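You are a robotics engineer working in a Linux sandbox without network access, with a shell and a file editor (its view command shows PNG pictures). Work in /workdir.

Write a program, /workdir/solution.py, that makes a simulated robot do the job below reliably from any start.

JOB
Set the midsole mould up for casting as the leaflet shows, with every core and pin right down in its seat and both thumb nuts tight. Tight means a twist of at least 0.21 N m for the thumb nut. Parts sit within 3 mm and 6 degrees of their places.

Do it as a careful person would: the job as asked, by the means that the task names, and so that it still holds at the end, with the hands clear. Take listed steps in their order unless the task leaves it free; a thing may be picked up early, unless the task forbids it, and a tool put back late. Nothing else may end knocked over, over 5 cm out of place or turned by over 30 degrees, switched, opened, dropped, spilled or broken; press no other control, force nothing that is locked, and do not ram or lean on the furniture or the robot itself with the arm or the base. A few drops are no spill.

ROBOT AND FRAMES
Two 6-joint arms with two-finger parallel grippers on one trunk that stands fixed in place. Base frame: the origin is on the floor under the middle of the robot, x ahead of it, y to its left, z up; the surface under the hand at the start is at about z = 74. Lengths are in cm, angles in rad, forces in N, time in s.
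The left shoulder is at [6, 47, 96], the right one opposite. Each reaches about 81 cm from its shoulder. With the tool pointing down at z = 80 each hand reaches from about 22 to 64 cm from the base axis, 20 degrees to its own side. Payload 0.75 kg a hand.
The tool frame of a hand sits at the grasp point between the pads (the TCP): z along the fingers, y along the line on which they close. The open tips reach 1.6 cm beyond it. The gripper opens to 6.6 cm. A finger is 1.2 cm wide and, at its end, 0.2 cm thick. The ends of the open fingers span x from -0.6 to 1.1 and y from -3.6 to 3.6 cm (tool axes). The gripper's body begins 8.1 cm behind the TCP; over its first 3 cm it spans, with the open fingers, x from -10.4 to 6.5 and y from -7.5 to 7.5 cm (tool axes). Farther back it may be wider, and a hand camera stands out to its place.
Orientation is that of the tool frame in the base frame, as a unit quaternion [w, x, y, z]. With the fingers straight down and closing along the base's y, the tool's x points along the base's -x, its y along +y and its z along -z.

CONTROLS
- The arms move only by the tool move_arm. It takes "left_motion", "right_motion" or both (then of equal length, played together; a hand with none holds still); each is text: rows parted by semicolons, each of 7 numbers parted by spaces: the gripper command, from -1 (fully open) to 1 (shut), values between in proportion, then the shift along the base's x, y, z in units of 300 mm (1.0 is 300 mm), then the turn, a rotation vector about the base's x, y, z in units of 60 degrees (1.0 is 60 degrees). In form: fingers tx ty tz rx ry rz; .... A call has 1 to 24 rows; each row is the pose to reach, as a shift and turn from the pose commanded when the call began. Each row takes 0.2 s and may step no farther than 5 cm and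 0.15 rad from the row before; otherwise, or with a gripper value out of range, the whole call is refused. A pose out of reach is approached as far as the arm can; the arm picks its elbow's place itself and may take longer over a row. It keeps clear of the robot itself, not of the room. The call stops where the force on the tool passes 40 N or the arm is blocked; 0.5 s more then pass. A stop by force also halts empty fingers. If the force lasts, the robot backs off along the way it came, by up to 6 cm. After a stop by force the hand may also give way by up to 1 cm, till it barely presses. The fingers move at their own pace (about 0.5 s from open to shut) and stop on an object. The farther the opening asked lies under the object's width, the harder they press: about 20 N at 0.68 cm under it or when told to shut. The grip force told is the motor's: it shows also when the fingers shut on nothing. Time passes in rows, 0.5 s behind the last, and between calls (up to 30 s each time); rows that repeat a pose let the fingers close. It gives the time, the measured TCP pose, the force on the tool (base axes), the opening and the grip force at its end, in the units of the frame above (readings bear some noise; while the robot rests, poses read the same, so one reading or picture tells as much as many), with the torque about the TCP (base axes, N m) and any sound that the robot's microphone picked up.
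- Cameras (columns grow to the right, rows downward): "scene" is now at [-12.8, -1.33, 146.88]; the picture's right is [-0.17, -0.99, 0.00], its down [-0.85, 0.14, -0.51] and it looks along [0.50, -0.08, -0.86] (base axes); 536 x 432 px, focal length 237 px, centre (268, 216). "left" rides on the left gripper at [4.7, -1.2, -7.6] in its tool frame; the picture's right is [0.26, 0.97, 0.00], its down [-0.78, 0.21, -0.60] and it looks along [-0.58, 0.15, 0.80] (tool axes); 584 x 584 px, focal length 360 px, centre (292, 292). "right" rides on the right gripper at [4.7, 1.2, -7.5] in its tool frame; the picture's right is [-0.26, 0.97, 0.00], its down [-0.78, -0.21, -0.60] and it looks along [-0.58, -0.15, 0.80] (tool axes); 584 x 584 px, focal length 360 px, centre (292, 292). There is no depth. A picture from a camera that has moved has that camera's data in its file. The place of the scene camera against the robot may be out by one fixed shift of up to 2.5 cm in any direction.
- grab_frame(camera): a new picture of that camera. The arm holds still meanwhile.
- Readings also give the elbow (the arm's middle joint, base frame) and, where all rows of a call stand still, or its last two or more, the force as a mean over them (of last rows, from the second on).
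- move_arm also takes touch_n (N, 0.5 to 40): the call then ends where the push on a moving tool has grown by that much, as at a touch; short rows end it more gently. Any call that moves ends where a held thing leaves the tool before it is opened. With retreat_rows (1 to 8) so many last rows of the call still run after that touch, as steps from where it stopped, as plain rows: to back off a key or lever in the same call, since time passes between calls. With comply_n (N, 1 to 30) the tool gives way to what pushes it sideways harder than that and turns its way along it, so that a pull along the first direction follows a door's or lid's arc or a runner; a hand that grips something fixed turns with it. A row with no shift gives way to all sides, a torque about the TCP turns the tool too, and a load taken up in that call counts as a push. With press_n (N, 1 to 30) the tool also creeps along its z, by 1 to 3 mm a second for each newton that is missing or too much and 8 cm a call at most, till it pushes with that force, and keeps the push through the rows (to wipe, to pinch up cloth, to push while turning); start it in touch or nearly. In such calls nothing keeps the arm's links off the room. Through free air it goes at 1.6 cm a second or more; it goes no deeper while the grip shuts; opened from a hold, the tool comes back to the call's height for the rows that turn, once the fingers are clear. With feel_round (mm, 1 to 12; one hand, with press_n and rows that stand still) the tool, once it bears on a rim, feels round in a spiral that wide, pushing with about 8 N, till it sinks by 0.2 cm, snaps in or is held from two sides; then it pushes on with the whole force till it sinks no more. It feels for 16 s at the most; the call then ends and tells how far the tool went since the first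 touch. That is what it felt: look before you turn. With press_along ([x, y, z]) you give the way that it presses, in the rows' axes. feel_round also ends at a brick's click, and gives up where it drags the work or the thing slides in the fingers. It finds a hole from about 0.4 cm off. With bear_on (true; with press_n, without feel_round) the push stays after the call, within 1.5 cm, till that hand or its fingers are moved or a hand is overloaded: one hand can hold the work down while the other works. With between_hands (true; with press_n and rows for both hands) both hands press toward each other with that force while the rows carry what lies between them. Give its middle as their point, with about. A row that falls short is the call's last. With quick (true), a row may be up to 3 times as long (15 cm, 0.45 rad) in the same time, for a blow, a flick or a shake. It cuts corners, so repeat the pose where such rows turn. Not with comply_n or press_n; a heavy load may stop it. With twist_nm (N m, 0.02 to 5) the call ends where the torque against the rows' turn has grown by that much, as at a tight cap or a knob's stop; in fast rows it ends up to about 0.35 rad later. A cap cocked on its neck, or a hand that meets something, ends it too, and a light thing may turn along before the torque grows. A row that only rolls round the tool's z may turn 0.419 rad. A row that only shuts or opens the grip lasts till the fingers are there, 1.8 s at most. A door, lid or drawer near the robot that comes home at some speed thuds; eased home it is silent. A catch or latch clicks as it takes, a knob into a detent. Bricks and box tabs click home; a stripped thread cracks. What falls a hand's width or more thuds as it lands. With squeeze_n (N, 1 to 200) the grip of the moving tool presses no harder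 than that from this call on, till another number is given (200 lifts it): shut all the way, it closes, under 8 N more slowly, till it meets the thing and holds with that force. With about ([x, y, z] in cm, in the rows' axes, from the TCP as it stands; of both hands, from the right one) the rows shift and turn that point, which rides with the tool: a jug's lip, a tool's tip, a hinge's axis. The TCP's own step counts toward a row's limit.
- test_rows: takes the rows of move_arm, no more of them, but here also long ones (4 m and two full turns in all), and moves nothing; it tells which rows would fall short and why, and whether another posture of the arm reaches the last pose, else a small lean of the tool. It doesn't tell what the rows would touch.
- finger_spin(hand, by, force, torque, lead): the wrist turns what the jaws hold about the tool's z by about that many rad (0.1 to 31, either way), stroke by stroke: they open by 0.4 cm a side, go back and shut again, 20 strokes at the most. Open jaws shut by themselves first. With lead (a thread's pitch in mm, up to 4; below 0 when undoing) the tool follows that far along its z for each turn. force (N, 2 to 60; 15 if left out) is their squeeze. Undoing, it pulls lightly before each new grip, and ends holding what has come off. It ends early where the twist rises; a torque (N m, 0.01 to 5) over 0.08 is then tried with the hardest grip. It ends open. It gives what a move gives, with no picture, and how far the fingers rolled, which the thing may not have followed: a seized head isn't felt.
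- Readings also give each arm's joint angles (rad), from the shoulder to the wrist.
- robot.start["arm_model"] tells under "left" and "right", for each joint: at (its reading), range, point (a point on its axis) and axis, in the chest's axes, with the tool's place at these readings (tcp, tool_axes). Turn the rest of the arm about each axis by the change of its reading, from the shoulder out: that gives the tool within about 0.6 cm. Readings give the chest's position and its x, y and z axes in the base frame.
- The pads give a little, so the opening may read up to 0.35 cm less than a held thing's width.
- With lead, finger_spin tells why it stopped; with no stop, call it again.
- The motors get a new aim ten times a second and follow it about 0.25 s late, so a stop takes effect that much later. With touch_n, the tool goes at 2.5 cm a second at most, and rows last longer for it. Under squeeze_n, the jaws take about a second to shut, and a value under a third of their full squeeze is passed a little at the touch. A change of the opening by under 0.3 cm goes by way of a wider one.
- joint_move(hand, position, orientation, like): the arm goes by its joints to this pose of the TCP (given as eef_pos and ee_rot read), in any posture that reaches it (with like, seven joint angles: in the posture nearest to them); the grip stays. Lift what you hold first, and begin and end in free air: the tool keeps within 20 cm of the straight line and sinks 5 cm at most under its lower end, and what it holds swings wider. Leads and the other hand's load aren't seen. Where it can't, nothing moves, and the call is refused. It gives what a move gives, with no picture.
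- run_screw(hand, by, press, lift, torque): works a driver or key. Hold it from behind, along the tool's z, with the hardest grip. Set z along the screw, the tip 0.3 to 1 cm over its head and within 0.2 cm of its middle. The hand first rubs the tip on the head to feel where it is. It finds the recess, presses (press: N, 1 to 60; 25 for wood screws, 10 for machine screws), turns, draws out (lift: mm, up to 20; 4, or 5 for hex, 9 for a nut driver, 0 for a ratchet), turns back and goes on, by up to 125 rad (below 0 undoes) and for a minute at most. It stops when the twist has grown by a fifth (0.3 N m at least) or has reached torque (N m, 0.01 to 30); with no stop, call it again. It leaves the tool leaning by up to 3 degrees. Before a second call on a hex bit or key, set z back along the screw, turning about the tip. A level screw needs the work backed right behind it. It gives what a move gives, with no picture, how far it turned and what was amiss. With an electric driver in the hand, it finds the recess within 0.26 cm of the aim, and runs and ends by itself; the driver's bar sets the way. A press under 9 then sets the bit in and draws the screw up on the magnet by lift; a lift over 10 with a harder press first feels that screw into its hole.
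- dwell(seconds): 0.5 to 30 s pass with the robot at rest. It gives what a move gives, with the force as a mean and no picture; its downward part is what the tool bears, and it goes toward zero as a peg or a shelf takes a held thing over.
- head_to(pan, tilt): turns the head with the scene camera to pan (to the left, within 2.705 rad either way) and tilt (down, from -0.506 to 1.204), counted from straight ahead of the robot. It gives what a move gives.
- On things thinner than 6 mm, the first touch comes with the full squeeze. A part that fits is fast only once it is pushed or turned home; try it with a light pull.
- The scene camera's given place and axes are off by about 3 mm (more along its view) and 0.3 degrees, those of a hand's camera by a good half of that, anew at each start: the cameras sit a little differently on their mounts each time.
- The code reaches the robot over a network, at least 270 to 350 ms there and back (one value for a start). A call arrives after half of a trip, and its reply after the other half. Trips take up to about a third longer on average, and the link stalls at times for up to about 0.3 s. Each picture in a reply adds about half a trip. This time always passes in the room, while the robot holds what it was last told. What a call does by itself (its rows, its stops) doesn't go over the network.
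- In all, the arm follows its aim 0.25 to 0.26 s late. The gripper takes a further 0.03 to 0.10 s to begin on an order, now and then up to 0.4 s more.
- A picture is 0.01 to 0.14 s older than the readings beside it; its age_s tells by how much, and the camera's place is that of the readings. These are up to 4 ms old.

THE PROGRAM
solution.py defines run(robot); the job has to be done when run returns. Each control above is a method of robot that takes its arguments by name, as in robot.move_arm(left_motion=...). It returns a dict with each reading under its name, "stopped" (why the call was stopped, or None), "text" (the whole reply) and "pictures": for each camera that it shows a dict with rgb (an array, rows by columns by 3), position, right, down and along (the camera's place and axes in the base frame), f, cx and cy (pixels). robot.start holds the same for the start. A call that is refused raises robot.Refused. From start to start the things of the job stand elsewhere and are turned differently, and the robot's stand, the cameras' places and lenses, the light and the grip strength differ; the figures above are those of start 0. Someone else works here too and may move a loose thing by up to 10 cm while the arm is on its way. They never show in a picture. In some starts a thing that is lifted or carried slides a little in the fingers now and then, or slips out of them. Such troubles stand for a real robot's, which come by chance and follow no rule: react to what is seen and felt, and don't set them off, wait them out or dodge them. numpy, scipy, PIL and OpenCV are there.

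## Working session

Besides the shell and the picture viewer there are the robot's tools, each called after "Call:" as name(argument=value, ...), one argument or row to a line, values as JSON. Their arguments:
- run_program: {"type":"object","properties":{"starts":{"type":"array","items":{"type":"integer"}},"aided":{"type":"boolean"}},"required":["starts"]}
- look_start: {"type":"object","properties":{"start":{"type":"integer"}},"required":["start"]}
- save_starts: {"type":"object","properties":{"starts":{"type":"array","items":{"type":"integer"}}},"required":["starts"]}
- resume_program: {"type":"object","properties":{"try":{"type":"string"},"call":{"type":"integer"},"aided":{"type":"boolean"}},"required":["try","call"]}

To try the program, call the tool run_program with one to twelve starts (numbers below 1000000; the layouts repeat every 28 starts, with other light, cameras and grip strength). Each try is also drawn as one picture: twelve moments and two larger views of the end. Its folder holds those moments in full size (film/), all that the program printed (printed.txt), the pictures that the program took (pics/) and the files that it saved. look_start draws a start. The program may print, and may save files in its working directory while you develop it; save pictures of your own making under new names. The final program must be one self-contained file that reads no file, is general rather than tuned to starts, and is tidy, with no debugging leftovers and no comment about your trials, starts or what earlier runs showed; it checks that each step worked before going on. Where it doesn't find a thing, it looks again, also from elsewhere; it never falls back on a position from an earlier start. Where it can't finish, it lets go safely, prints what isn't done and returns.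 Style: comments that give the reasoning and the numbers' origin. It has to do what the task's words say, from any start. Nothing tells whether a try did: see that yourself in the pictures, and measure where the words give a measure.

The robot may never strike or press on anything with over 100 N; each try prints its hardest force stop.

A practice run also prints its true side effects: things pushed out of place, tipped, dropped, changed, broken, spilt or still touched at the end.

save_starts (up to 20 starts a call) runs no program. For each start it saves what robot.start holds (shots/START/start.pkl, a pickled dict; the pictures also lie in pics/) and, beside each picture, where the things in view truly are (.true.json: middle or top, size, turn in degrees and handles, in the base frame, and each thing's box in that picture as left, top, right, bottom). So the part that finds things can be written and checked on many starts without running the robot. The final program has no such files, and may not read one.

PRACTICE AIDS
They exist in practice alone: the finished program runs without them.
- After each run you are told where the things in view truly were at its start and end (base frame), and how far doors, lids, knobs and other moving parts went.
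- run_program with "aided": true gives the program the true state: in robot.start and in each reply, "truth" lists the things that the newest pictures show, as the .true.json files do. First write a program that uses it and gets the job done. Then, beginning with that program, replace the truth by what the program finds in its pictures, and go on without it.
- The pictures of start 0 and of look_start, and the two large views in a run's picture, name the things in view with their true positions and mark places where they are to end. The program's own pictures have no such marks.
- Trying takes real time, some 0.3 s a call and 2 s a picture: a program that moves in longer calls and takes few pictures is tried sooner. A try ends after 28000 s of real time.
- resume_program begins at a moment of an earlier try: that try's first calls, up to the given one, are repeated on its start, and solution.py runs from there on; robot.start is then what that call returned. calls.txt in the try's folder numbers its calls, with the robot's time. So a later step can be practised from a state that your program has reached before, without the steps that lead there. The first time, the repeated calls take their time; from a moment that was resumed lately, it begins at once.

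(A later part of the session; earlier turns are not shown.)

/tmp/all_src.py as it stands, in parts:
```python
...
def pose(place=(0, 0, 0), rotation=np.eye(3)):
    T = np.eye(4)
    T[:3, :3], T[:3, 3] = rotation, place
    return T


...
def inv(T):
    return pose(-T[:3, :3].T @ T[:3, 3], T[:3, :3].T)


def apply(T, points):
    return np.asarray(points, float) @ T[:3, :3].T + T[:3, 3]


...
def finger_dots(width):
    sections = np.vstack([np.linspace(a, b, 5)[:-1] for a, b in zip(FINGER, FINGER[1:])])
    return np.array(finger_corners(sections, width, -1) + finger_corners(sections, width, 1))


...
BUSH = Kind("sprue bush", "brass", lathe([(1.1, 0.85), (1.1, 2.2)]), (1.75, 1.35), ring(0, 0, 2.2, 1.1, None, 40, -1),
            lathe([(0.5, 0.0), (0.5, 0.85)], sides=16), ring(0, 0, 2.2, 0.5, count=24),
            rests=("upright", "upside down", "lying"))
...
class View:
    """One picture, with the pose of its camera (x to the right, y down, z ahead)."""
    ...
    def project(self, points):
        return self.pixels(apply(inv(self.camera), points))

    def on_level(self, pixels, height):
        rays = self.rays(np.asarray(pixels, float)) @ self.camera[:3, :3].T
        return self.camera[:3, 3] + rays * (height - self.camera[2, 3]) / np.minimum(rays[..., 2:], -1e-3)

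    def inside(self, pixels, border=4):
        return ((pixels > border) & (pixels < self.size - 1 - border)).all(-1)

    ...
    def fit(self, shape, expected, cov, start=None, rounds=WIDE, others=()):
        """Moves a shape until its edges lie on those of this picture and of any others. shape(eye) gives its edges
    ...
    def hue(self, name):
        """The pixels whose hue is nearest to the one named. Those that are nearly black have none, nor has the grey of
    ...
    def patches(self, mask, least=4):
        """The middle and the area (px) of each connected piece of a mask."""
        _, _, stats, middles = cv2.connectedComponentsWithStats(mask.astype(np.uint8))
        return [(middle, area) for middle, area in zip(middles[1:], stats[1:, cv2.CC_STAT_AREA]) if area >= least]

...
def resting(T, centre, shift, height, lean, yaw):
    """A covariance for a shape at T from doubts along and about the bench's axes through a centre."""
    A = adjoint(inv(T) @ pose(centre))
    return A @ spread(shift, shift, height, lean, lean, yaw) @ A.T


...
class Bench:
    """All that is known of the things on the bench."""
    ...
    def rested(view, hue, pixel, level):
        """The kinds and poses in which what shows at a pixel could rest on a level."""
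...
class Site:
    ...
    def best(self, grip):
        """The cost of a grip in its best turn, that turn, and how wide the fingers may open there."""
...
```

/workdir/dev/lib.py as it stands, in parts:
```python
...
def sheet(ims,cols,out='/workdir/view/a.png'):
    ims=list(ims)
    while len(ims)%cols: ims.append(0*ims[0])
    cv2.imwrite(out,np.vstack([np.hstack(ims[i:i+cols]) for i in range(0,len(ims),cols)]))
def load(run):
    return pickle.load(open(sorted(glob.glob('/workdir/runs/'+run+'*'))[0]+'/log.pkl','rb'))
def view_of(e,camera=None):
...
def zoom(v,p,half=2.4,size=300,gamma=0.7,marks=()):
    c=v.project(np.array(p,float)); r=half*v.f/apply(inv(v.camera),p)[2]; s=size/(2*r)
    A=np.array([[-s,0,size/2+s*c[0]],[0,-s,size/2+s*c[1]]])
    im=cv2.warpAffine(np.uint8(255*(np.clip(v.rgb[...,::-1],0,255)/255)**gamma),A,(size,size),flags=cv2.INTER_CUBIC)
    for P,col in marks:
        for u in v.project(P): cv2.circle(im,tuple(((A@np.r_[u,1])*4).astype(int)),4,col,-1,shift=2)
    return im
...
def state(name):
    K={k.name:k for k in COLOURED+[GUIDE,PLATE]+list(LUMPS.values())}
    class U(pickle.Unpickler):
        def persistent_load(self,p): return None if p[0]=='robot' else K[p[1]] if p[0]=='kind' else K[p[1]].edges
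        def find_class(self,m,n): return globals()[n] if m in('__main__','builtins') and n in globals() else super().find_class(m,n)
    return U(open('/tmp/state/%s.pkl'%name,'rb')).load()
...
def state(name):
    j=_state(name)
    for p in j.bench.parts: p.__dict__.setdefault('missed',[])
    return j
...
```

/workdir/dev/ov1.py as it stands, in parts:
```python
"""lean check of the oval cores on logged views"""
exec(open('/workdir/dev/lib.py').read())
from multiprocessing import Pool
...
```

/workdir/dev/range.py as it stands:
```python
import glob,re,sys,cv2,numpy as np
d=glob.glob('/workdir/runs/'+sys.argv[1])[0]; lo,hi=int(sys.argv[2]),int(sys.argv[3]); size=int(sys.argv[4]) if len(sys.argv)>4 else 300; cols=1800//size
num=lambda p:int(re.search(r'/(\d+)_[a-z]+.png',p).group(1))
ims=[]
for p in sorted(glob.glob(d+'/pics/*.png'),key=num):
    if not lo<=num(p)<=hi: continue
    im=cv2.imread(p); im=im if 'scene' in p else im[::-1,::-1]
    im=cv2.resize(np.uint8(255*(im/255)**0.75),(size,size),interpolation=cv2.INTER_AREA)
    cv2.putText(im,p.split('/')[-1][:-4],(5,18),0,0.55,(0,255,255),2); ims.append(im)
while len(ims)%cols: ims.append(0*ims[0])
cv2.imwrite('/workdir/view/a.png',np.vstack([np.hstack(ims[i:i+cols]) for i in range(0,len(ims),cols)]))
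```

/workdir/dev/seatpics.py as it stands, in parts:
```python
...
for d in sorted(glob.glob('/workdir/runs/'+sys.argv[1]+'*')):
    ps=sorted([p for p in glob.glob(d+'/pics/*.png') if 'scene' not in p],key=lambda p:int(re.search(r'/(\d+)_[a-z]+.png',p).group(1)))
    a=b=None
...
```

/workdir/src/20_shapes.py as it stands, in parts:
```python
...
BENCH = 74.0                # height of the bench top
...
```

View /workdir/view/a.png

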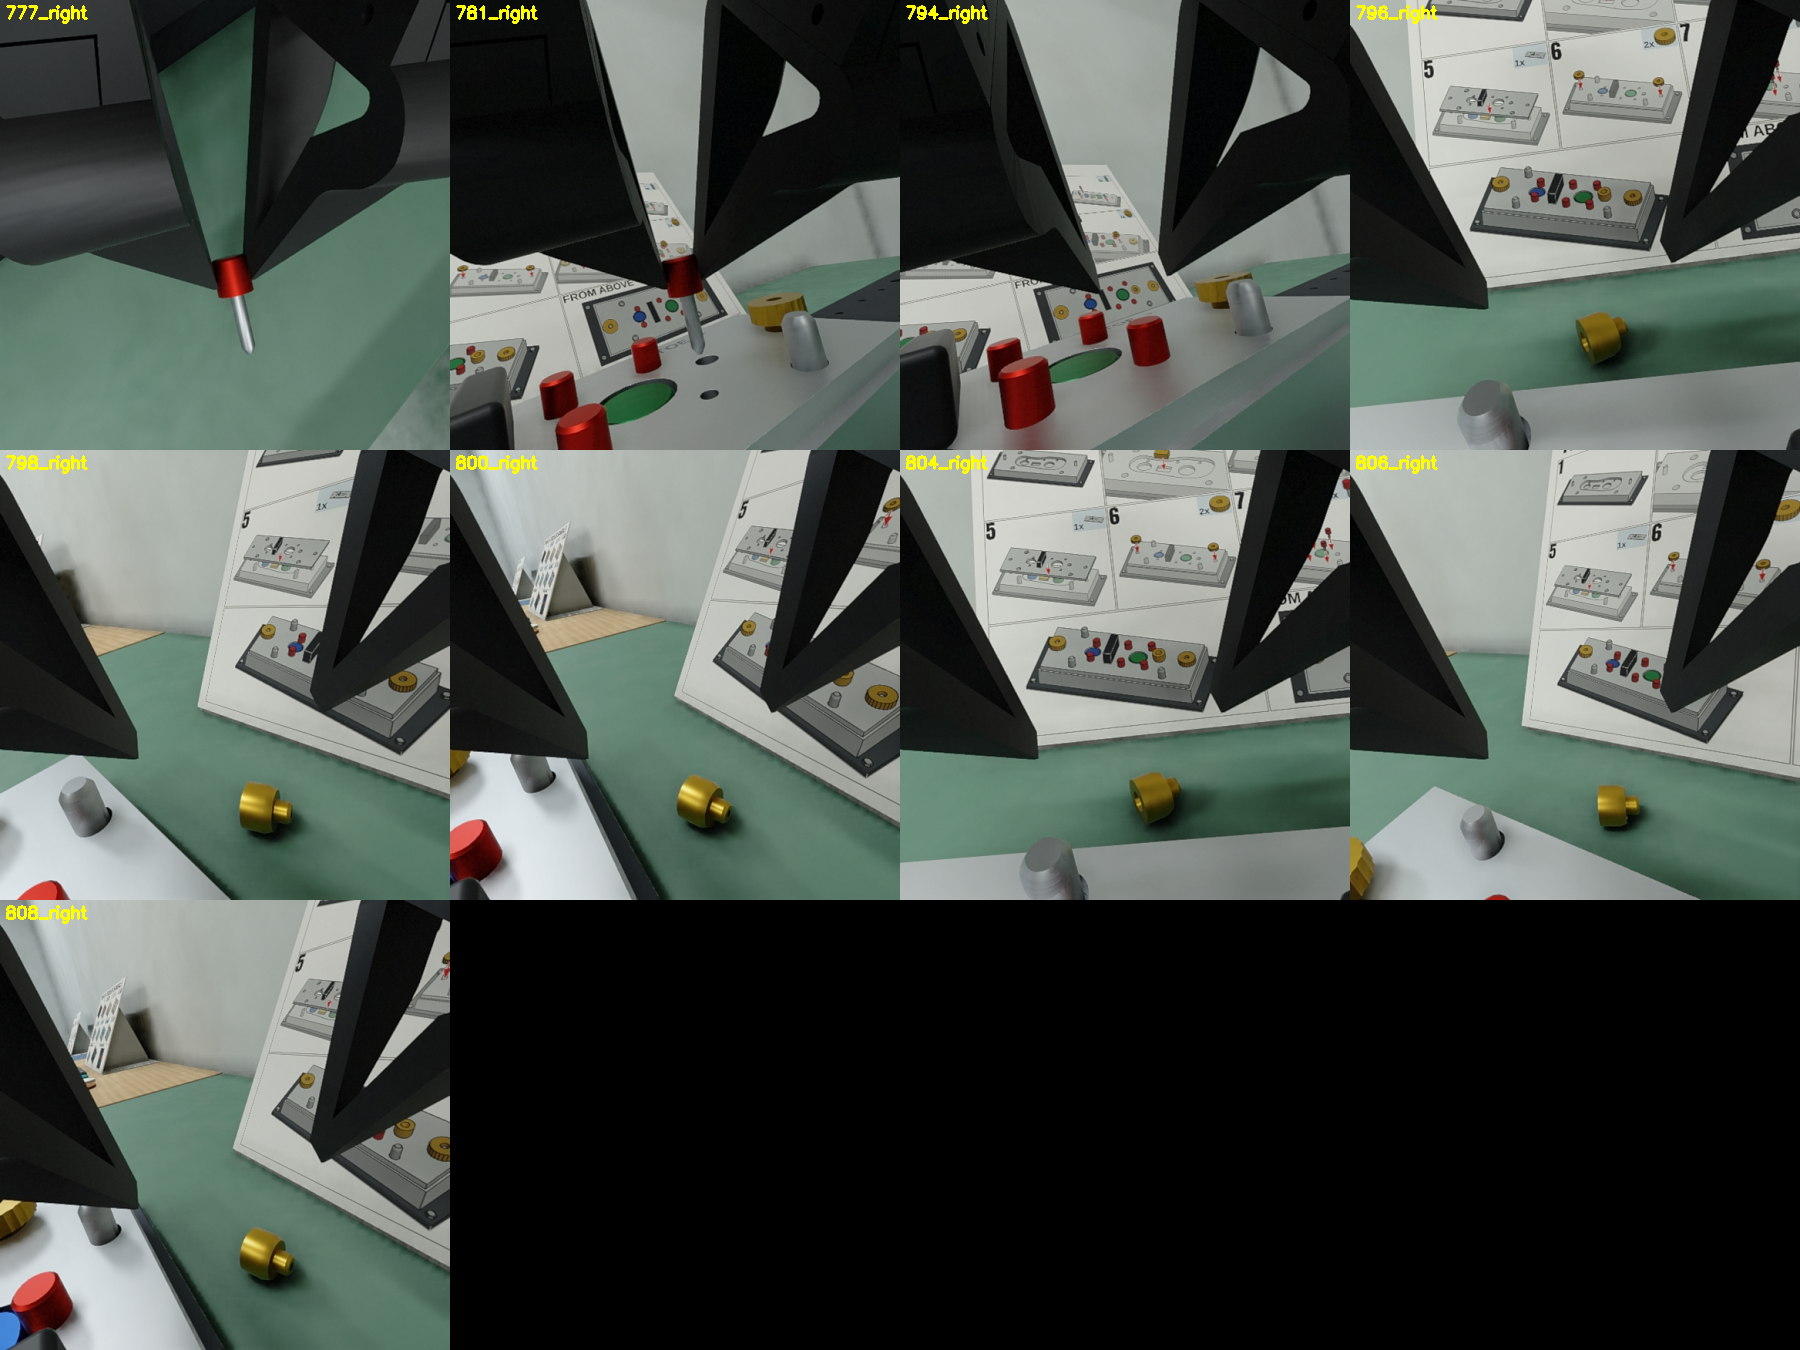

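```bash
cd /workdir; cat runs/041_start525/pics/796_right.json | head -c 600; echo; cat > dev/where.py <<'E'
"""where.py RUN x y z half: crops round a place from all of a run's pictures that show it"""
exec(open('/workdir/dev/lib.py').read())
d=glob.glob('/workdir/runs/'+sys.argv[1])[0]; p=np.array(sys.argv[2:5],float); half=float(sys.argv[5]); lo,hi=map(int,sys.argv[6:8]) if sys.argv[6:] else (0,9999); ims=[]
for f in sorted(glob.glob(d+'/pics/*.png'),key=lambda f:int(f.split('/')[-1].split('_')[0])):
    if not lo<=int(f.split('/')[-1].split('_')[0])<=hi: continue
    j=json.load(open(f[:-4]+'.json')); pic={k:j.get(k) for k in j}
    try: v=View(dict(pic,rgb=cv2.imread(f)[...,::-1]))
    except Exception as e: print(list(j)); raise
    if apply(inv(v.camera),p)[2]<5 or not v.inside(v.project(p),10): continue
    eye=v.camera[:3,3]
    if 'scene' not in f and (eye[2]-78.6)/max(54.5-eye[0],0.1)<(78.6-p[2])/(p[0]-54.5)*0.9 and abs(eye[1]+7)<14: continue
    im=zoom(v,p,half,200); im=im[::-1,::-1].copy() if 'scene' in f else im; cv2.putText(im,f.split('/')[-1][:-4],(3,14),0,0.5,(0,255,255),1); ims.append(im)
print(len(ims)); sheet(ims[:81],9)
E
python3 dev/where.py 041_start525 61.5 -6 75 7 0 797
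```

```text
{"position": [48.01, -1.71, 86.13], "right": [0.0164, 0.9887, 0.149], "down": [0.391, -0.1435, 0.9092], "along": [0.9203, 0.0432, -0.3888], "f": 360.4, "cx": 292.0, "cy": 292.0, "age_s": 0.036}
55
```

View /workdir/view/a.png

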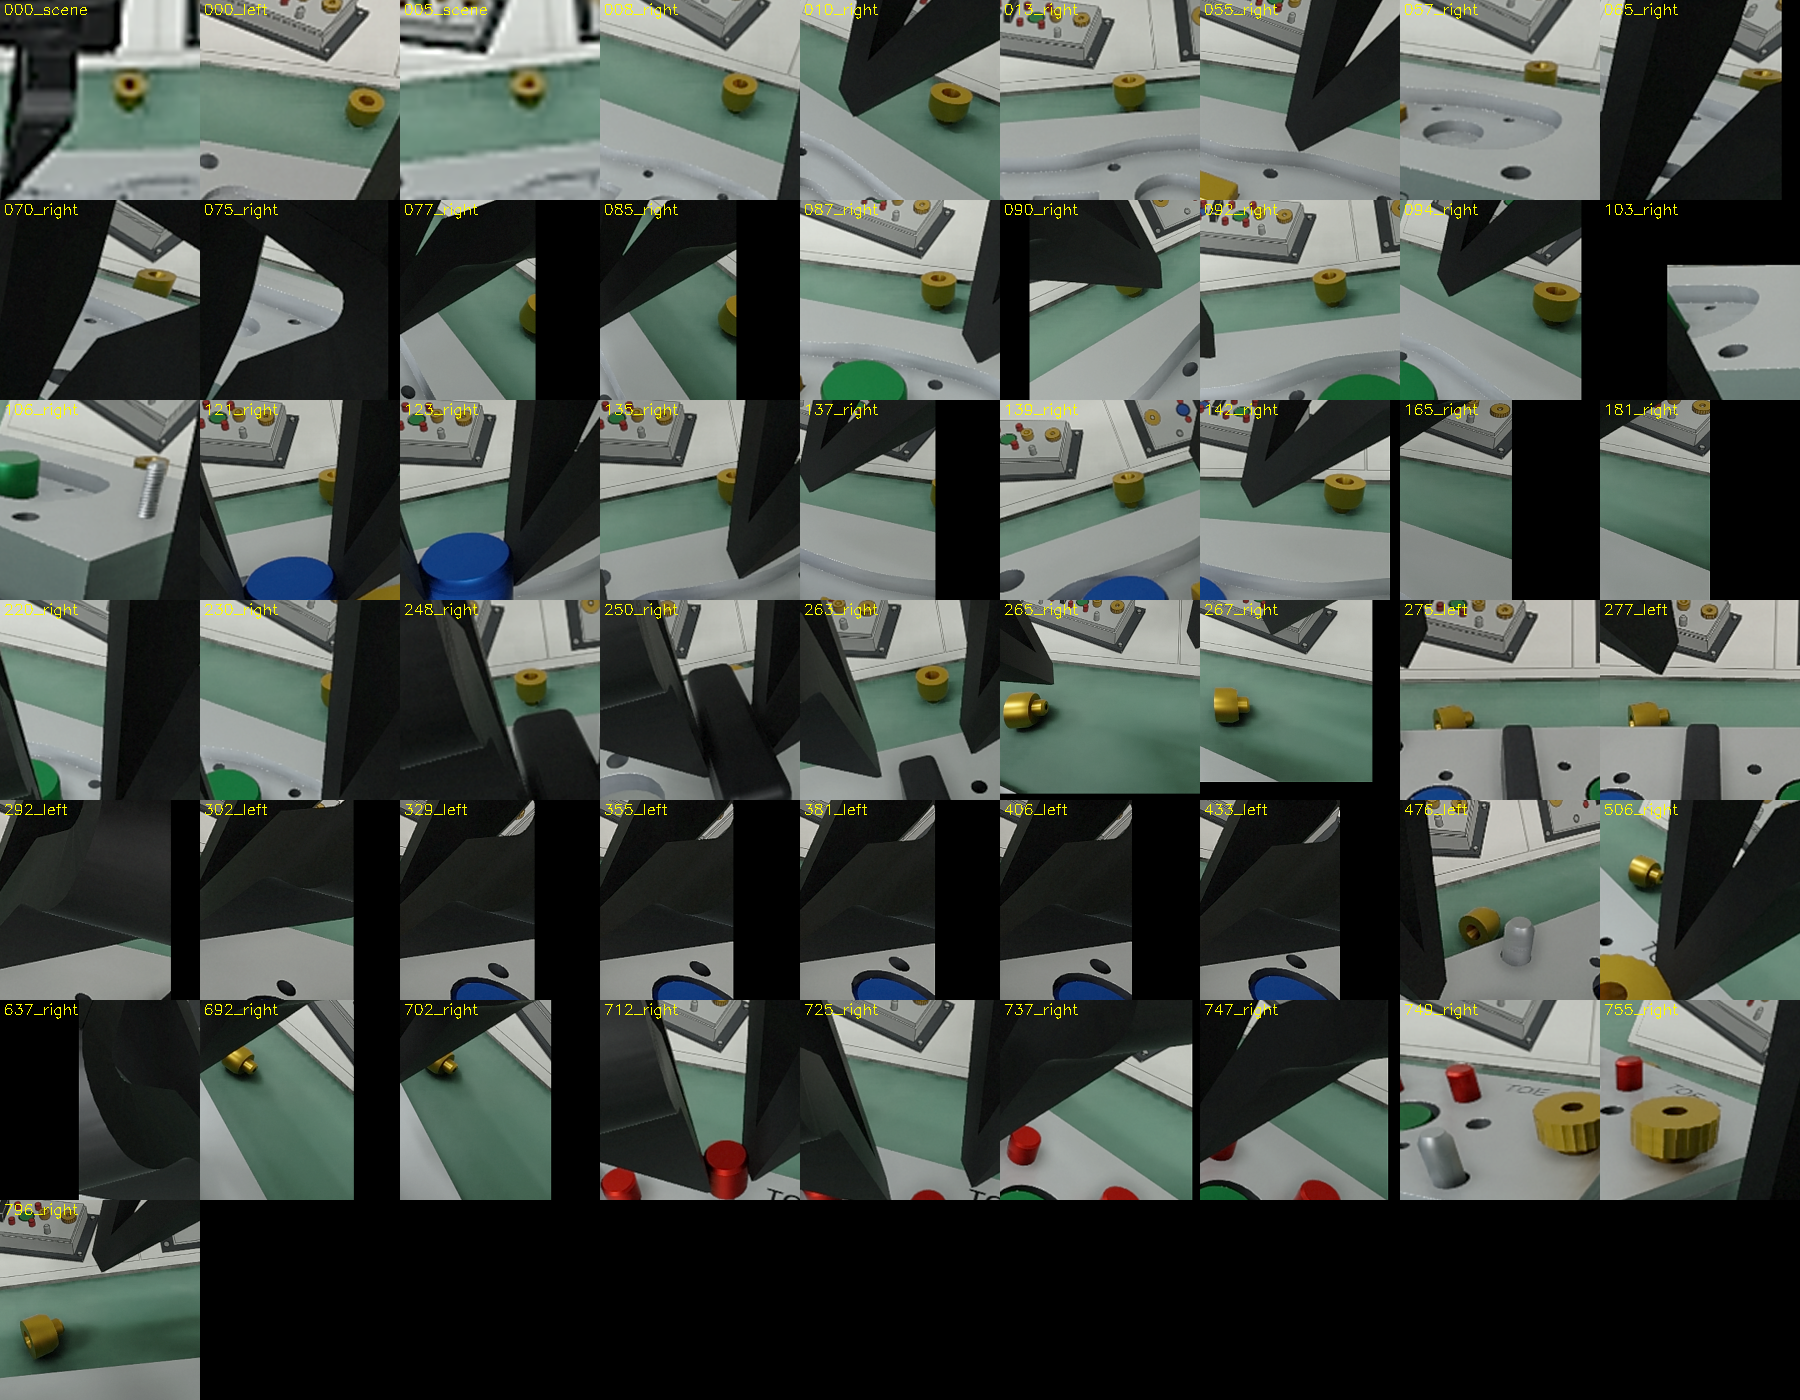

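```bash
cd /workdir; python3 - <<'E'
exec(open('/workdir/dev/lib.py').read())
j=state('027_start26_39'); arm=[a for a in j.arms if a.side=='right'][0]
for n in (250,263,265,267):
    p=json.load(open('runs/041_start525/pics/%d_right.json'%n)); C=pose(p['position'],np.array([p['right'],p['down'],p['along']]).T); T=C@inv(arm.mount)
    f=apply(T,finger_dots(6.6)); b=apply(T,arm.body)
    print(n,'cam',C[:3,3],'tool',T[:3,3],'lowest finger',f[f[:,2].argmin()],'nearest to bush top',np.linalg.norm(f-(61.5,-8.8,76.2),axis=1).min().round(1),'body',np.linalg.norm(b-(61.5,-8.8,76.2),axis=1).min().round(1))
E
python3 dev/range.py 041_start525 263 267 600; grep -n "sprue bush" runs/028_start21/trace.txt runs/030_start77/trace.txt | cut -c1-200 | head -30
```

```text
250 cam [40.93 -4.19 91.02] tool [47.488 -5.244 85.311] lowest finger [47.196 -8.806 83.429] nearest to bush top 15.3 body 22.3
263 cam [41.95 -3.65 90.91] tool [48.448 -4.755 85.143] lowest finger [48.141 -8.339 83.303] nearest to bush top 14.5 body 21.6
265 cam [ 51.52 -13.21  85.41] tool [58.686 -9.802 81.7  ] lowest finger [ 60.856 -12.672  79.864] nearest to bush top 5.2 body 13.3
267 cam [48.43 -6.66 87.72] tool [55.156 -2.452 84.007] lowest finger [57.669 -5.059 82.216] nearest to bush top 8.1 body 15.0
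runs/028_start21/trace.txt:269: 213     0    new sprue bush [61.8 -7.7 74. ] yaw 0 lean 0 TRUE [61.5, -8.8, 75.1] y-25 t0
runs/028_start21/trace.txt:889: 947     0 TAKE sprue bush right cost 2.3 tilt0.52 az0.99 st0.3 | tilt0.52 az1.57 st0.3 tip [0.1 0.  1.5] 
runs/028_start21/trace.txt:890: 950     0    measure sprue bush True 0.89/78 moved [-0.4  1.5 -0. ] at [61.7 -7.6 74. ] yaw 56.9+-17.2 TRUE [61.5, -8.8, 75.1] y-25 t0
runs/028_start21/trace.txt:903: 968  2292   sink sprue bush True 2
runs/028_start21/trace.txt:906: 971     0    height sprue bush None 0.72/62 yaw 179.9 TRUE [48.8, -13.8, 79.0] y9 t0
runs/028_start21/trace.txt:909: 973     0    height sprue bush -0.9 0.76/64 yaw 179.9 TRUE [48.8, -13.8, 79.0] y9 t0
runs/030_start77/trace.txt:269: 213     0    new sprue bush [ 61.1 -10.2  74. ] yaw 1 lean 0 TRUE [61.5, -8.8, 75.1] y-25 t0
runs/030_start77/trace.txt:737: 812     0 TAKE sprue bush right cost 2.2 tilt0.52 az1.00 st0.3 | tilt0.52 az1.57 st0.3 tip [0.1 0.  1.5] 
runs/030_start77/trace.txt:738: 815     0    measure sprue bush True 0.89/80 moved [-0.   0.7 -0. ] at [ 61.1 -10.1  74. ] yaw 61.1+-17.2 TRUE [61.5, -8.8, 75.1] y-25 t0
runs/030_start77/trace.txt:739: 817     0    measure sprue bush True 0.87/73 moved [-0.2  0.2  0. ] at [ 61.1 -10.1  74. ] yaw 58.2+-17.2 TRUE [61.5, -8.8, 75.1] y-25 t0
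runs/030_start77/trace.txt:740: 819     0    measure sprue bush True 0.87/76 moved [ 0.1  0.1 -0. ] at [ 61.1 -10.1  74. ] yaw 60.2+-17.2 TRUE [61.5, -8.8, 75.1] y-25 t0
runs/030_start77/trace.txt:755: 835  1970   sink sprue bush False 6
runs/030_start77/trace.txt:763: 845  1987   sink sprue bush True 3
runs/030_start77/trace.txt:766: 848     0    height sprue bush -0.2 0.72/61 yaw 179.2 TRUE [48.8, -13.7, 79.0] y5 t0
```

```bash
cd /workdir; sed -n 1,345p src/40_arm.py | sed -n 1,215p
```

```text
# ---------------------------------------------------------------- the arms

class Chain:
    """An arm's joints: waist, shoulder, elbow, forearm roll, wrist pitch and wrist roll. Their signs are those
    of the right arm; lengths come from the robot's own arm model."""

    USED = [0, 1, 3, 4, 5, 6]
    AXES = np.eye(3)[[2, 1, 1, 0, 1, 0]]
    TOOL_AXES = rotm((0, np.pi / 2, 0))

    def __init__(self, start, side):
        model = start["arm_model"][side]
        at, points, axes, limits = (np.array(model[key])[self.USED] for key in ("at", "point", "axis", "range"))
        self.shoulder = points[1] + start["chest position"]
        upper, fore, hand = points[2] - points[1], points[4] - points[2], np.array(model["tcp"]) - points[4]
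        self.signs = np.sign([axes[0, 2], 1, 1, axes[3] @ fore, 1, axes[5] @ hand])
        self.low, self.high = np.sort(limits * self.signs[:, None], axis=1).T
        self.lengths = np.linalg.norm([upper, fore, hand], axis=1)
        # The upper arm is crooked forward, so this is also the elbow's reading when the arm is straight.
        self.crook = np.arctan2(np.cross(UP, upper) @ axes[1], upper[2]) - at[1]
        up, forward = self.lengths[0] * np.cos(self.crook), self.lengths[0] * np.sin(self.crook)
        self.links = np.array([(0, 0, 0), (forward, 0, up), (self.lengths[1], 0, 0), (0, 0, 0),
                               (self.lengths[2], 0, 0), (0, 0, 0)])

    def walk(self, q):
        """The tool's pose, and each joint's place and axis."""
        R, place, places, axes = np.eye(3), self.shoulder, [], []
        for axis, link, angle in zip(self.AXES, self.links, q - [0, 0, np.pi / 2, 0, 0, 0]):
            places.append(place)
            axes.append(R @ axis)
            R = R @ rotm(axis * angle)
            place = place + R @ link
        return pose(place, R @ self.TOOL_AXES), np.array(places), np.array(axes)

    def forward(self, q):
        return self.walk(q)[0]

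    def inverse(self, T):
        """The joints for one pose or many, with the elbow up and the wrist bent down; NaN beyond the arm's length."""
        upper, fore, hand = self.lengths
        x, y, z = np.moveaxis(T[..., :3, 3] - hand * T[..., :3, 2] - self.shoulder, -1, 0)
        cos_bend = (x * x + y * y + z * z - upper ** 2 - fore ** 2) / (2 * upper * fore)
        bend, waist = np.arccos(np.where(np.abs(cos_bend) <= 1, cos_bend, np.nan)), np.arctan2(y, x)
        lean = np.arctan2(np.hypot(x, y), z) - np.arctan2(fore * np.sin(bend), upper + fore * cos_bend)
        c, s, level, down = np.cos(waist), np.sin(waist), np.sin(lean + bend), -np.cos(lean + bend)
        forearm = np.stack([c * level, s * level, -down, -s, c, 0 * c, c * down, s * down, level], -1)
        W = forearm.reshape(c.shape + (3, 3)) @ T[..., :3, :3] @ self.TOOL_AXES.T
        return np.stack([waist, lean - self.crook, bend + self.crook, np.arctan2(W[..., 1, 0], -W[..., 2, 0]),
                         np.arccos(np.clip(W[..., 0, 0], -1, 1)), np.arctan2(W[..., 0, 1], W[..., 0, 2])], -1)


class Arm:
    """One arm with its camera. Its joints read up to 3 degrees wrong, so it learns from pictures of the mould where
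    its hand really is. All poses that it takes and gives are real ones."""

    # Friction lets each joint trail its command by SLACK in the direction it last moved; weight pulls it down by SAG.
    SLACK = np.array([3.0, 16.0, 7.0, 5.0, 5.0, 6.0]) / 1000
    SAG = np.array([0.0, 15.0, 5.0, 0.0, -10.0, 0.0]) / 1000
    # The wrist's small motors yield about seven times as far to a torque as the large ones.
    SOFTNESS = np.array([1.0, 1.0, 1.0, 7.0, 7.0, 7.0])
    # With the plate in the hand, the shoulder stalls where outreach() passes 134. It then only holds or sinks.
    LIFTING_REACH = 130.0
    FULL_WIDTH = 6.6

    def __init__(self, robot, side):
        self.robot, self.side, self.chain = robot, side, Chain(robot.start, side)
        self.reading = robot.start
        self.opening = self.FULL_WIDTH
        self.trail = np.zeros(6)            # where each joint is in its slack, from -1 to 1
        self.excess = np.zeros(6)           # how far the command lies beyond that, when the hand bears on something
        self.q = self.read_joints()
        self.given_mount = inv(self.chain.forward(self.q)) @ View(robot.start["pictures"][side]).camera
        self.mount = self.given_mount
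        self.mount_cov = spread(0.17, 0.17, 0.17, 0.003, 0.003, 0.003)
        self.body = np.vstack([solid.dots(1.5) for solid in body_solids(np.sign(self.mount[1, 3]))])
        self.errors = self.errors_cov = self.calibrated = None
        self.forget()
        self.mounted = self.parked = False
        self.load = self.load_width = None  # the part in the fingers
        self.gripped = self.held = None     # its pose in the tool's frame: as it was gripped, and as it was last seen

    # ---- where the hand is

    def forget(self):
        """The errors are six joint offsets, a twist of the camera, and a shift of the shoulder against the mould."""
        self.errors, self.calibrated = np.zeros(15), False
        self.errors_cov = spread(*[0.04] * 6, *[0.2] * 3, *[0.004] * 3, 2.0, 2.0, 0.3)

    def read_joints(self):
        """Joint readings have three decimals; the tool's place is told more finely, so it trims them."""
        q = np.array(self.reading[self.side + "_joint angles"])[Chain.USED] * self.chain.signs
        T, places, axes = self.chain.walk(q)
        slope = np.cross(axes, T[:3, 3] - places).T
        miss = self.reading[self.side + "_eef_pos"] - T[:3, 3]
        return q + slope.T @ np.linalg.solve(slope @ slope.T + 100 * np.eye(3), miss)

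    def camera_at(self, q):
        errors = self.errors
        return pose(errors[12:]) @ self.chain.forward(q + errors[:6]) @ self.given_mount @ twist(errors[6:12])

    def tool_at(self, q):
        return self.camera_at(q) @ inv(self.mount)

    def joints_for(self, T):
        errors = self.errors
        read = pose(-errors[12:]) @ T @ (self.mount @ inv(self.given_mount @ twist(errors[6:12])))
        return self.chain.inverse(read) - errors[:6]

    def strain(self, q):
        """How awkward postures are (infinite if they won't do). Near a straight elbow or wrist, small moves of the
        tool take large ones of the joints and come out coarse."""
        elbow, roll, wrist, spin = np.moveaxis(q, -1, 0)[2:]
        room = np.minimum(q - self.chain.low, self.chain.high - q).min(-1)
        fine = (room > 0.05) & (elbow > 0.56) & (wrist > 0.25)
        strain = (np.maximum(1.0 - elbow, 0) ** 2 + np.maximum(0.6 - wrist, 0) ** 2) / 0.1
        strain += np.maximum(0.15 - room, 0) ** 2 / 0.005
        return np.where(fine, strain + 0.25 * roll ** 2 + 0.08 * spin ** 2, np.inf)

    def outreach(self, q):
        """How far the elbow, the wrist and the tool stand out from the shoulder, added up. With the plate, about
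        as much weight hangs on each of the three."""
        (upper, fore, hand), (_, shoulder, elbow, roll, wrist, _) = self.chain.lengths, np.moveaxis(q, -1, 0)
        pitch = shoulder + elbow
        return (3 * upper * np.sin(shoulder + self.chain.crook) + 2 * fore * np.sin(pitch) +
                hand * (np.sin(pitch) * np.cos(wrist) + np.cos(pitch) * np.sin(wrist) * np.cos(roll)))

    @property
    def overloaded(self):
        return self.load is not None and self.load.kind is PLATE and self.outreach(self.q) > self.LIFTING_REACH + 2

    def lowered(self, T):
        """T, or as far under it as it takes to get there without raising a shoulder that is overloaded."""
        while self.overloaded and self.joints_for(T)[1] < self.q[1] - 0.003:
            T = raised(T, -0.05)
        return T

    def give(self, point):
        """How a point on the hand gives way for each cm that it is pushed up: mostly outward, by about half."""
        _, places, axes = self.chain.walk(self.q)
        slope = np.cross(axes, apply(self.chain.forward(self.q), point) - places)
        motion = (self.SOFTNESS * slope[:, 2]) @ slope
        return motion / motion[2]

    @property
    def tool(self):
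        return self.tool_at(self.q)

    @property
    def width(self):
        return self.reading[self.side + "_width"]

    @property
    def force(self):
        return np.array(self.reading[self.side + "_ft_force"])

    def bearing(self, point):
        return np.arctan2(point[1] - self.chain.shoulder[1], point[0] - self.chain.shoulder[0])

    def camera_slope(self, q):
        """How the errors move the camera, as twists in its own frame."""
        camera = self.camera_at(q)
        _, places, axes = self.chain.walk(q + self.errors[:6])
        back = camera[:3, :3].T
        joints = np.vstack([back @ np.cross(axes, camera[:3, 3] - places - self.errors[12:]).T, back @ axes.T])
        return np.hstack([joints, np.eye(6), np.vstack([back, np.zeros((3, 3))])])

    # What the joint offsets leave unexplained: about 0.7 mm and 0.1 degrees.
    REST = spread(0.07, 0.07, 0.07, 0.002, 0.002, 0.002)

    def doubt(self, view, T):
        """The covariance that a thing at T seems to have in a view, because the hand's pose is unsure."""
        slope, A = self.camera_slope(view.q), adjoint(inv(T) @ view.camera)
        return A @ (slope @ self.errors_cov @ slope.T + self.REST) @ A.T

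    def learn(self, view, fit, real, real_cov=np.zeros((6, 6))):
        """A Kalman step: a thing that is really at one pose showed at another. Moves the view and the fit along."""
        in_camera = inv(view.camera) @ fit.T
        A = adjoint(inv(in_camera))
        noise = np.linalg.inv(A.T @ fit.info @ A + 1e-2 * np.eye(6)) + self.REST
        noise += adjoint(in_camera) @ real_cov @ adjoint(in_camera).T
        before = self.errors
        for _ in range(3):
            slope = self.camera_slope(view.q)
            miss = untwist(inv(self.camera_at(view.q)) @ real @ inv(in_camera))
            gain = self.errors_cov @ slope.T @ np.linalg.inv(slope @ self.errors_cov @ slope.T + noise)
            self.errors = before + gain @ (miss + slope @ (self.errors - before))
        self.errors_cov = (np.eye(15) - gain @ slope) @ self.errors_cov
        view.camera = self.camera_at(view.q)
        fit.T = view.camera @ in_camera

    def look(self):
        """A picture from the hand. Its camera data tell the joints' present readings."""
        view = View(self.robot.grab_frame(camera=self.side)["pictures"][self.side])
        _, places, axes = self.chain.walk(self.q)
        read = self.chain.forward(self.q) @ self.given_mount
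        slope = np.vstack([np.cross(axes, read[:3, 3] - places).T, 20 * axes.T])
        miss = np.r_[view.camera[:3, 3] - read[:3, 3], 20 * rotv(view.camera[:3, :3] @ read[:3, :3].T)]
        self.note(self.q + np.linalg.solve(slope.T @ slope + np.eye(6), slope.T @ miss), np.zeros(6))
        view.q, view.camera = self.q, self.camera_at(self.q)
        view.hand = view.depth = view.depth_of([solid.at(self.tool) for solid in finger_solids(self.width)])
        return view

    def measure_mount(self, view):
        """Finds the open fingers in a picture, and so the camera's place on the hand. They are so near that 4 mm
        shift them by 20 px."""
        hand, table = view.hand, finger_edges(self.width)
        view.depth = np.full_like(hand, 1e3)
        expected = view.camera @ inv(self.mount)
        A = adjoint(self.mount)
        fit = view.find(lambda eye: table, expected, A @ self.mount_cov @ A.T, 0.12)
        view.depth = hand
        if fit.share > 0.65:
            self.mount, self.mounted = inv(fit.T) @ view.camera, True
```

```bash
cd /workdir; cat > dev/w1.py <<'E'
exec(open('/workdir/dev/lib.py').read())
def pic(n):
    f='/workdir/runs/041_start525/pics/%d_right'%n; return View(dict(json.load(open(f+'.json')),rgb=cv2.imread(f+'.png')[...,::-1]))
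for n in (796,798,800,265,267):
    v=pic(n); px=max((p for p in v.patches(v.hue('brass'),300) if v.on_level(p[0],75.1)[0]>56 and v.on_level(p[0],75.1)[0]<66),key=lambda p:p[1])[0]
    c=v.on_level(px,75.1); best=None
    for kind,T in Bench.rested(v,'brass',px,BENCH):
        if kind is not BUSH: continue
        f=v.fit(kind.edges,T,resting(T,apply(T,kind.body.middle),0.5,0.5,0.1,0.3))
        if best is None or f.score>best.score: best=f
    print(n,c,apply(best.T,BUSH.body.middle),'axis',best.T[:3,2],round(best.share,2))
E
python3 dev/w1.py; sed -n 1,56p src/20_shapes.py; cat dev/rec.py | head -30
```

```text
796 [59.297 -1.572 75.1  ] [58.966 -1.468 75.155] axis [-0.376  0.926  0.032] 0.54
798 [59.402 -1.432 75.1  ] [59.146 -1.464 75.33 ] axis [-0.344  0.939  0.003] 0.84
800 [59.325 -1.395 75.1  ] [59.202 -1.379 75.195] axis [-0.346  0.938  0.   ] 0.78
265 [59.435 -0.78  75.1  ] [59.237 -1.052 75.334] axis [-0.358  0.933  0.017] 0.74
267 [59.351 -1.511 75.1  ] [59.064 -1.47  75.357] axis [-0.287  0.956 -0.064] 0.88


# ---------------------------------------------------------------- the things of the job
# Sizes were measured on the things themselves, in pictures from several sides.

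BENCH = 74.0                # height of the bench top

# The mould's frame lies in the middle of its top face, with x toward the toe. So does the plate's, once it is on.
MOULD_HEIGHT = 3.8
FLOOR = -0.8                # of the cavity
PLATE_THICKNESS = 0.8
GUIDE_HOLES = [(-7.8, 3.9), (8.2, -3.9), (-7.8, -3.9)]
PIN_HOLES = [(-5.0, 1.79), (0.6, 2.16), (4.7, 2.53), (-5.0, -1.94), (0.6, -2.41), (4.7, -2.33)]
STUDS = [(-11.6, 0.0), (11.6, 0.0)]
HEEL_SEAT, BALL_SEAT, ARCH_SEAT, SPRUE_HOLE = (-5.2, 0.0), (2.9, 0.0), (-1.4, -0.2), (6.6, 0.3)
CAVITY = CubicSpline(np.arange(22), [
    (-7.99, -0.01), (-7.51, 1.47), (-6.44, 2.3), (-5.21, 2.3), (-3.01, 2.05), (-1.01, 2.1), (0.46, 2.5), (2.3, 2.95),
    (4.49, 2.95), (6.31, 2.7), (7.68, 1.95), (7.98, 0.3), (7.56, -1.23), (6.54, -2.4), (4.99, -2.9), (3.0, -3.13),
    (1.0, -3.04), (-1.5, -2.73), (-4.0, -2.56), (-5.81, -2.47), (-7.35, -1.72), (-7.99, -0.01)], bc_type="periodic")
CAVITY_OUTLINE = CAVITY(np.arange(0, 21, 0.25)).astype(np.float32)

MOULD_BLOCK = box((-13.5, 13.5), (-5.5, 5.5), (-3.0, 0.0))
MOULD_BASE = box((-15.5, 15.5), (-6.5, 6.5), (-MOULD_HEIGHT, -3.0))
# The block again, as a floor and four walls, for what it hides.
MOULD_PIECES = ([box((-13.5, 13.5), (-5.5, 5.5), (-3.0, FLOOR))] +
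                [box(x, (-5.5, 5.5), (FLOOR, 0.0)) for x in ((-13.5, -7.9), (7.9, 13.5))] +
                [Solid([(x, y, z) for x, inner in ((-8, heel), (8, toe)) for y in (inner, outer) for z in (FLOOR, 0.0)])
                 for heel, toe, outer in ((2.0, 3.0, 5.5), (-2.3, -3.3, -5.5))])
STUD_SOLIDS = [lathe([(0.42, 0.0), (0.42, 2.0)], sides=10).at(pose((x, y, 0))) for x, y in STUDS]
PLATE_SLAB = box((-13.2, 13.2), (-5.2, 5.2), (0.0, PLATE_THICKNESS))
PLATE_HANDLE = box((-2.5, -1.1), (-2.4, 2.4), (PLATE_THICKNESS, 3.2))


def cavity_rim():
    """The rim on the side of -y; the other side looks much like the floor behind it."""
    marks = np.arange(10.5, 22.0, 0.25)
    along = unit(CAVITY(marks, 1))
    zero = np.zeros(len(marks))
    return edges(np.c_[CAVITY(marks), zero], np.c_[along, zero], np.c_[-along[:, 1], along[:, 0], zero], weight=0.3)


MOULD_TOP = np.vstack([frame((-13.5, 13.5), (-5.5, 5.5), 0, 0.45, -1), cavity_rim()] +
                      [ring(x, y, 0, 0.62, count=24) for x, y in GUIDE_HOLES])
MOULD_FLOOR = np.vstack([ring(x, y, FLOOR, 0.285, count=12) for x, y in PIN_HOLES] +
                        [ring(*HEEL_SEAT, FLOOR, 1.34, 1.14, 28), ring(*BALL_SEAT, FLOOR, 1.545, 1.44, 28),
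                         frame((-2.75, -0.05), (-0.95, 0.55), FLOOR, 0.35)])
MOULD_FOOT = frame((-13.5, 13.5), (-5.5, 5.5), -3.0, 0.9, -1, weight=0.4)
PLATE_TOP = edges_at(pose(UP * PLATE_THICKNESS), np.vstack(
    [frame((-13.2, 13.2), (-5.2, 5.2), 0, 0.45, -1), ring(*SPRUE_HOLE, 0, 0.53),
     ring(*HEEL_SEAT, 0, 1.44, 1.24, 28), ring(*BALL_SEAT, 0, 1.635, 1.535, 28)] +
    [ring(x, y, 0, 0.635, count=24) for x, y in GUIDE_HOLES] + [ring(x, y, 0, 0.31, count=12) for x, y in PIN_HOLES] +
    [ring(x, y, 0, 0.47) for x, y in STUDS]))
HANDLE_FOOT = frame((-2.4, -1.2), (-2.4, 2.4), PLATE_THICKNESS, 0.5, weight=0.5)
HANDLE_TOP = frame((-2.4, -1.2), (-2.4, 2.4), 3.2, 0.5, weight=0.5)

# The leaflet is an A3 board that leans back on a prop. Its frame lies in the middle of its lower edge, with y behind.
"""rec.py RUN: replays with the run's own program, records the state at each in_fingers / notice / measure / make_out / height_in -> runs/RUN/rec.pkl"""
import sys,os,pickle,glob; os.chdir('/tmp')
RUN=sys.argv[1]
exec(compile(open('/workdir/runs/'+RUN+'/solution.py').read(),'sol','exec'))
R=[]
_i=Job.__init__
def _i2(s,r): _i(s,r); _S['job']=s
Job.__init__=_i2
def snap(what,view,**k):
    j=_S['job']; b=j.bench; a=j.arm
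    R.append(dict(what=what,n=getattr(view,'n',_S['robot'].n),camera=view.camera.copy(),hand=view.hand.astype(np.float16),mould=b.mould,rack=b.rack,leaflet=b.leaflet,
        parts=[(p.kind.name,p.T,p.loose,p.vague) for p in b.parts],**k))
_f=View.in_fingers
def _f2(s,kind,tool,gripped):
    o=_f(s,kind,tool,gripped); snap('load',s,kind=kind.name,tool=tool,gripped=gripped,first=_S.get('g0'),out=o[0].T,slid=o[1]); return o
View.in_fingers=_f2
_c=Arm.check_load
def _c2(s):
    if s.load is not None and _S.get('part') is not _S.get('move'): _S['part']=_S['move']; _S['g0']=s.gripped
    _c(s)
Arm.check_load=_c2
_t=Hands.take
def _t2(s,m): _S['move']=m; _t(s,m)
Hands.take=_t2
_n=Bench.notice
def _n2(s,v): snap('notice',v); _n(s,v)
Bench.notice=_n2
_m=Bench.measure
def _m2(s,v,p,d,*a): snap('measure',v,index=s.parts.index(p),doubt=d,args=a,yaw_doubt=p.yaw_doubt); return _m(s,v,p,d,*a)
Bench.measure=_m2
```

```bash
cd /workdir; md5sum solution.py old/final041.py; ls; ls src dev; wc -l src/* solution.py
```

```text
b45ccd7df07fa928af116103de127a35  solution.py
b45ccd7df07fa928af116103de127a35  old/final041.py
dev
old
pics
runs
shots
solution.py
src
start0
view
dev:
a10.py
a3.py
a4.py
a5.py
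a6.py
a7.py
a8.py
a9.py
ar1.py
ar2.py
ar3.py
ar4.py
ar5.py
archonly.py
b1.py
b2.py
b3.py
b4.py
b5.py
b6.py
b7.py
b8.py
ba.py
ba1.py
ba2.py
ba3.py
base0.py
build.py
c1.py
c2.py
calls.py
cock.py
col.py
cores.py
ctx.sh
dbg.py
e1.py
e2.py
e3.py
e4.py
e5.py
e6.py
e7.py
e8.py
e9.py
ed.py
endchk.py
er1.py
er2.py
er3.py
err.pkl
f1.py
f2.py
g1.py
g2.py
g3.py
g4.py
g5.py
g6.py
g7.py
h1.py
j1.py
j2.py
j3.py
j4.py
j5.py
k1.py
kin.py
lastpics.py
lib.py
m1.py
m2.py
m3.py
m5.py
m6.py
models.py
mont.py
mould.json
mv.py
o1.py
o2.py
o3.py
o4.py
o5.py
o6.py
ov1.py
p1.py
p2.py
p3.py
p4.py
plate.json
q1.py
q2.py
q3.py
q4.py
r1.py
r2.py
range.py
rec.py
rec2.py
rp.py
s1.py
s2.py
seatpics.py
spy.py
st.py
t1.py
t2.py
t3.py
t4.py
t4b.py
t5.py
t6.py
t7.py
trk.py
unused.py
v1.py
v2.py
v3.py
w1.py
where.py
x0.py
x1.py
x2.py
x3.py
x4.py
x5.py
x6.py
x7.py
x8.py
y1.py
y2.py
y3.py
z1.py

src:
00_head.py
10_solids.py
20_shapes.py
25_parts.py
30_vision.py
40_arm.py
50_bench.py
60_plan.py
70_hands.py
80_job.py
   116 src/00_head.py
   137 src/10_solids.py
   109 src/20_shapes.py
   125 src/25_parts.py
   317 src/30_vision.py
   343 src/40_arm.py
   346 src/50_bench.py
   333 src/60_plan.py
   324 src/70_hands.py
   376 src/80_job.py
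  2526 solution.py
  5052 total
```

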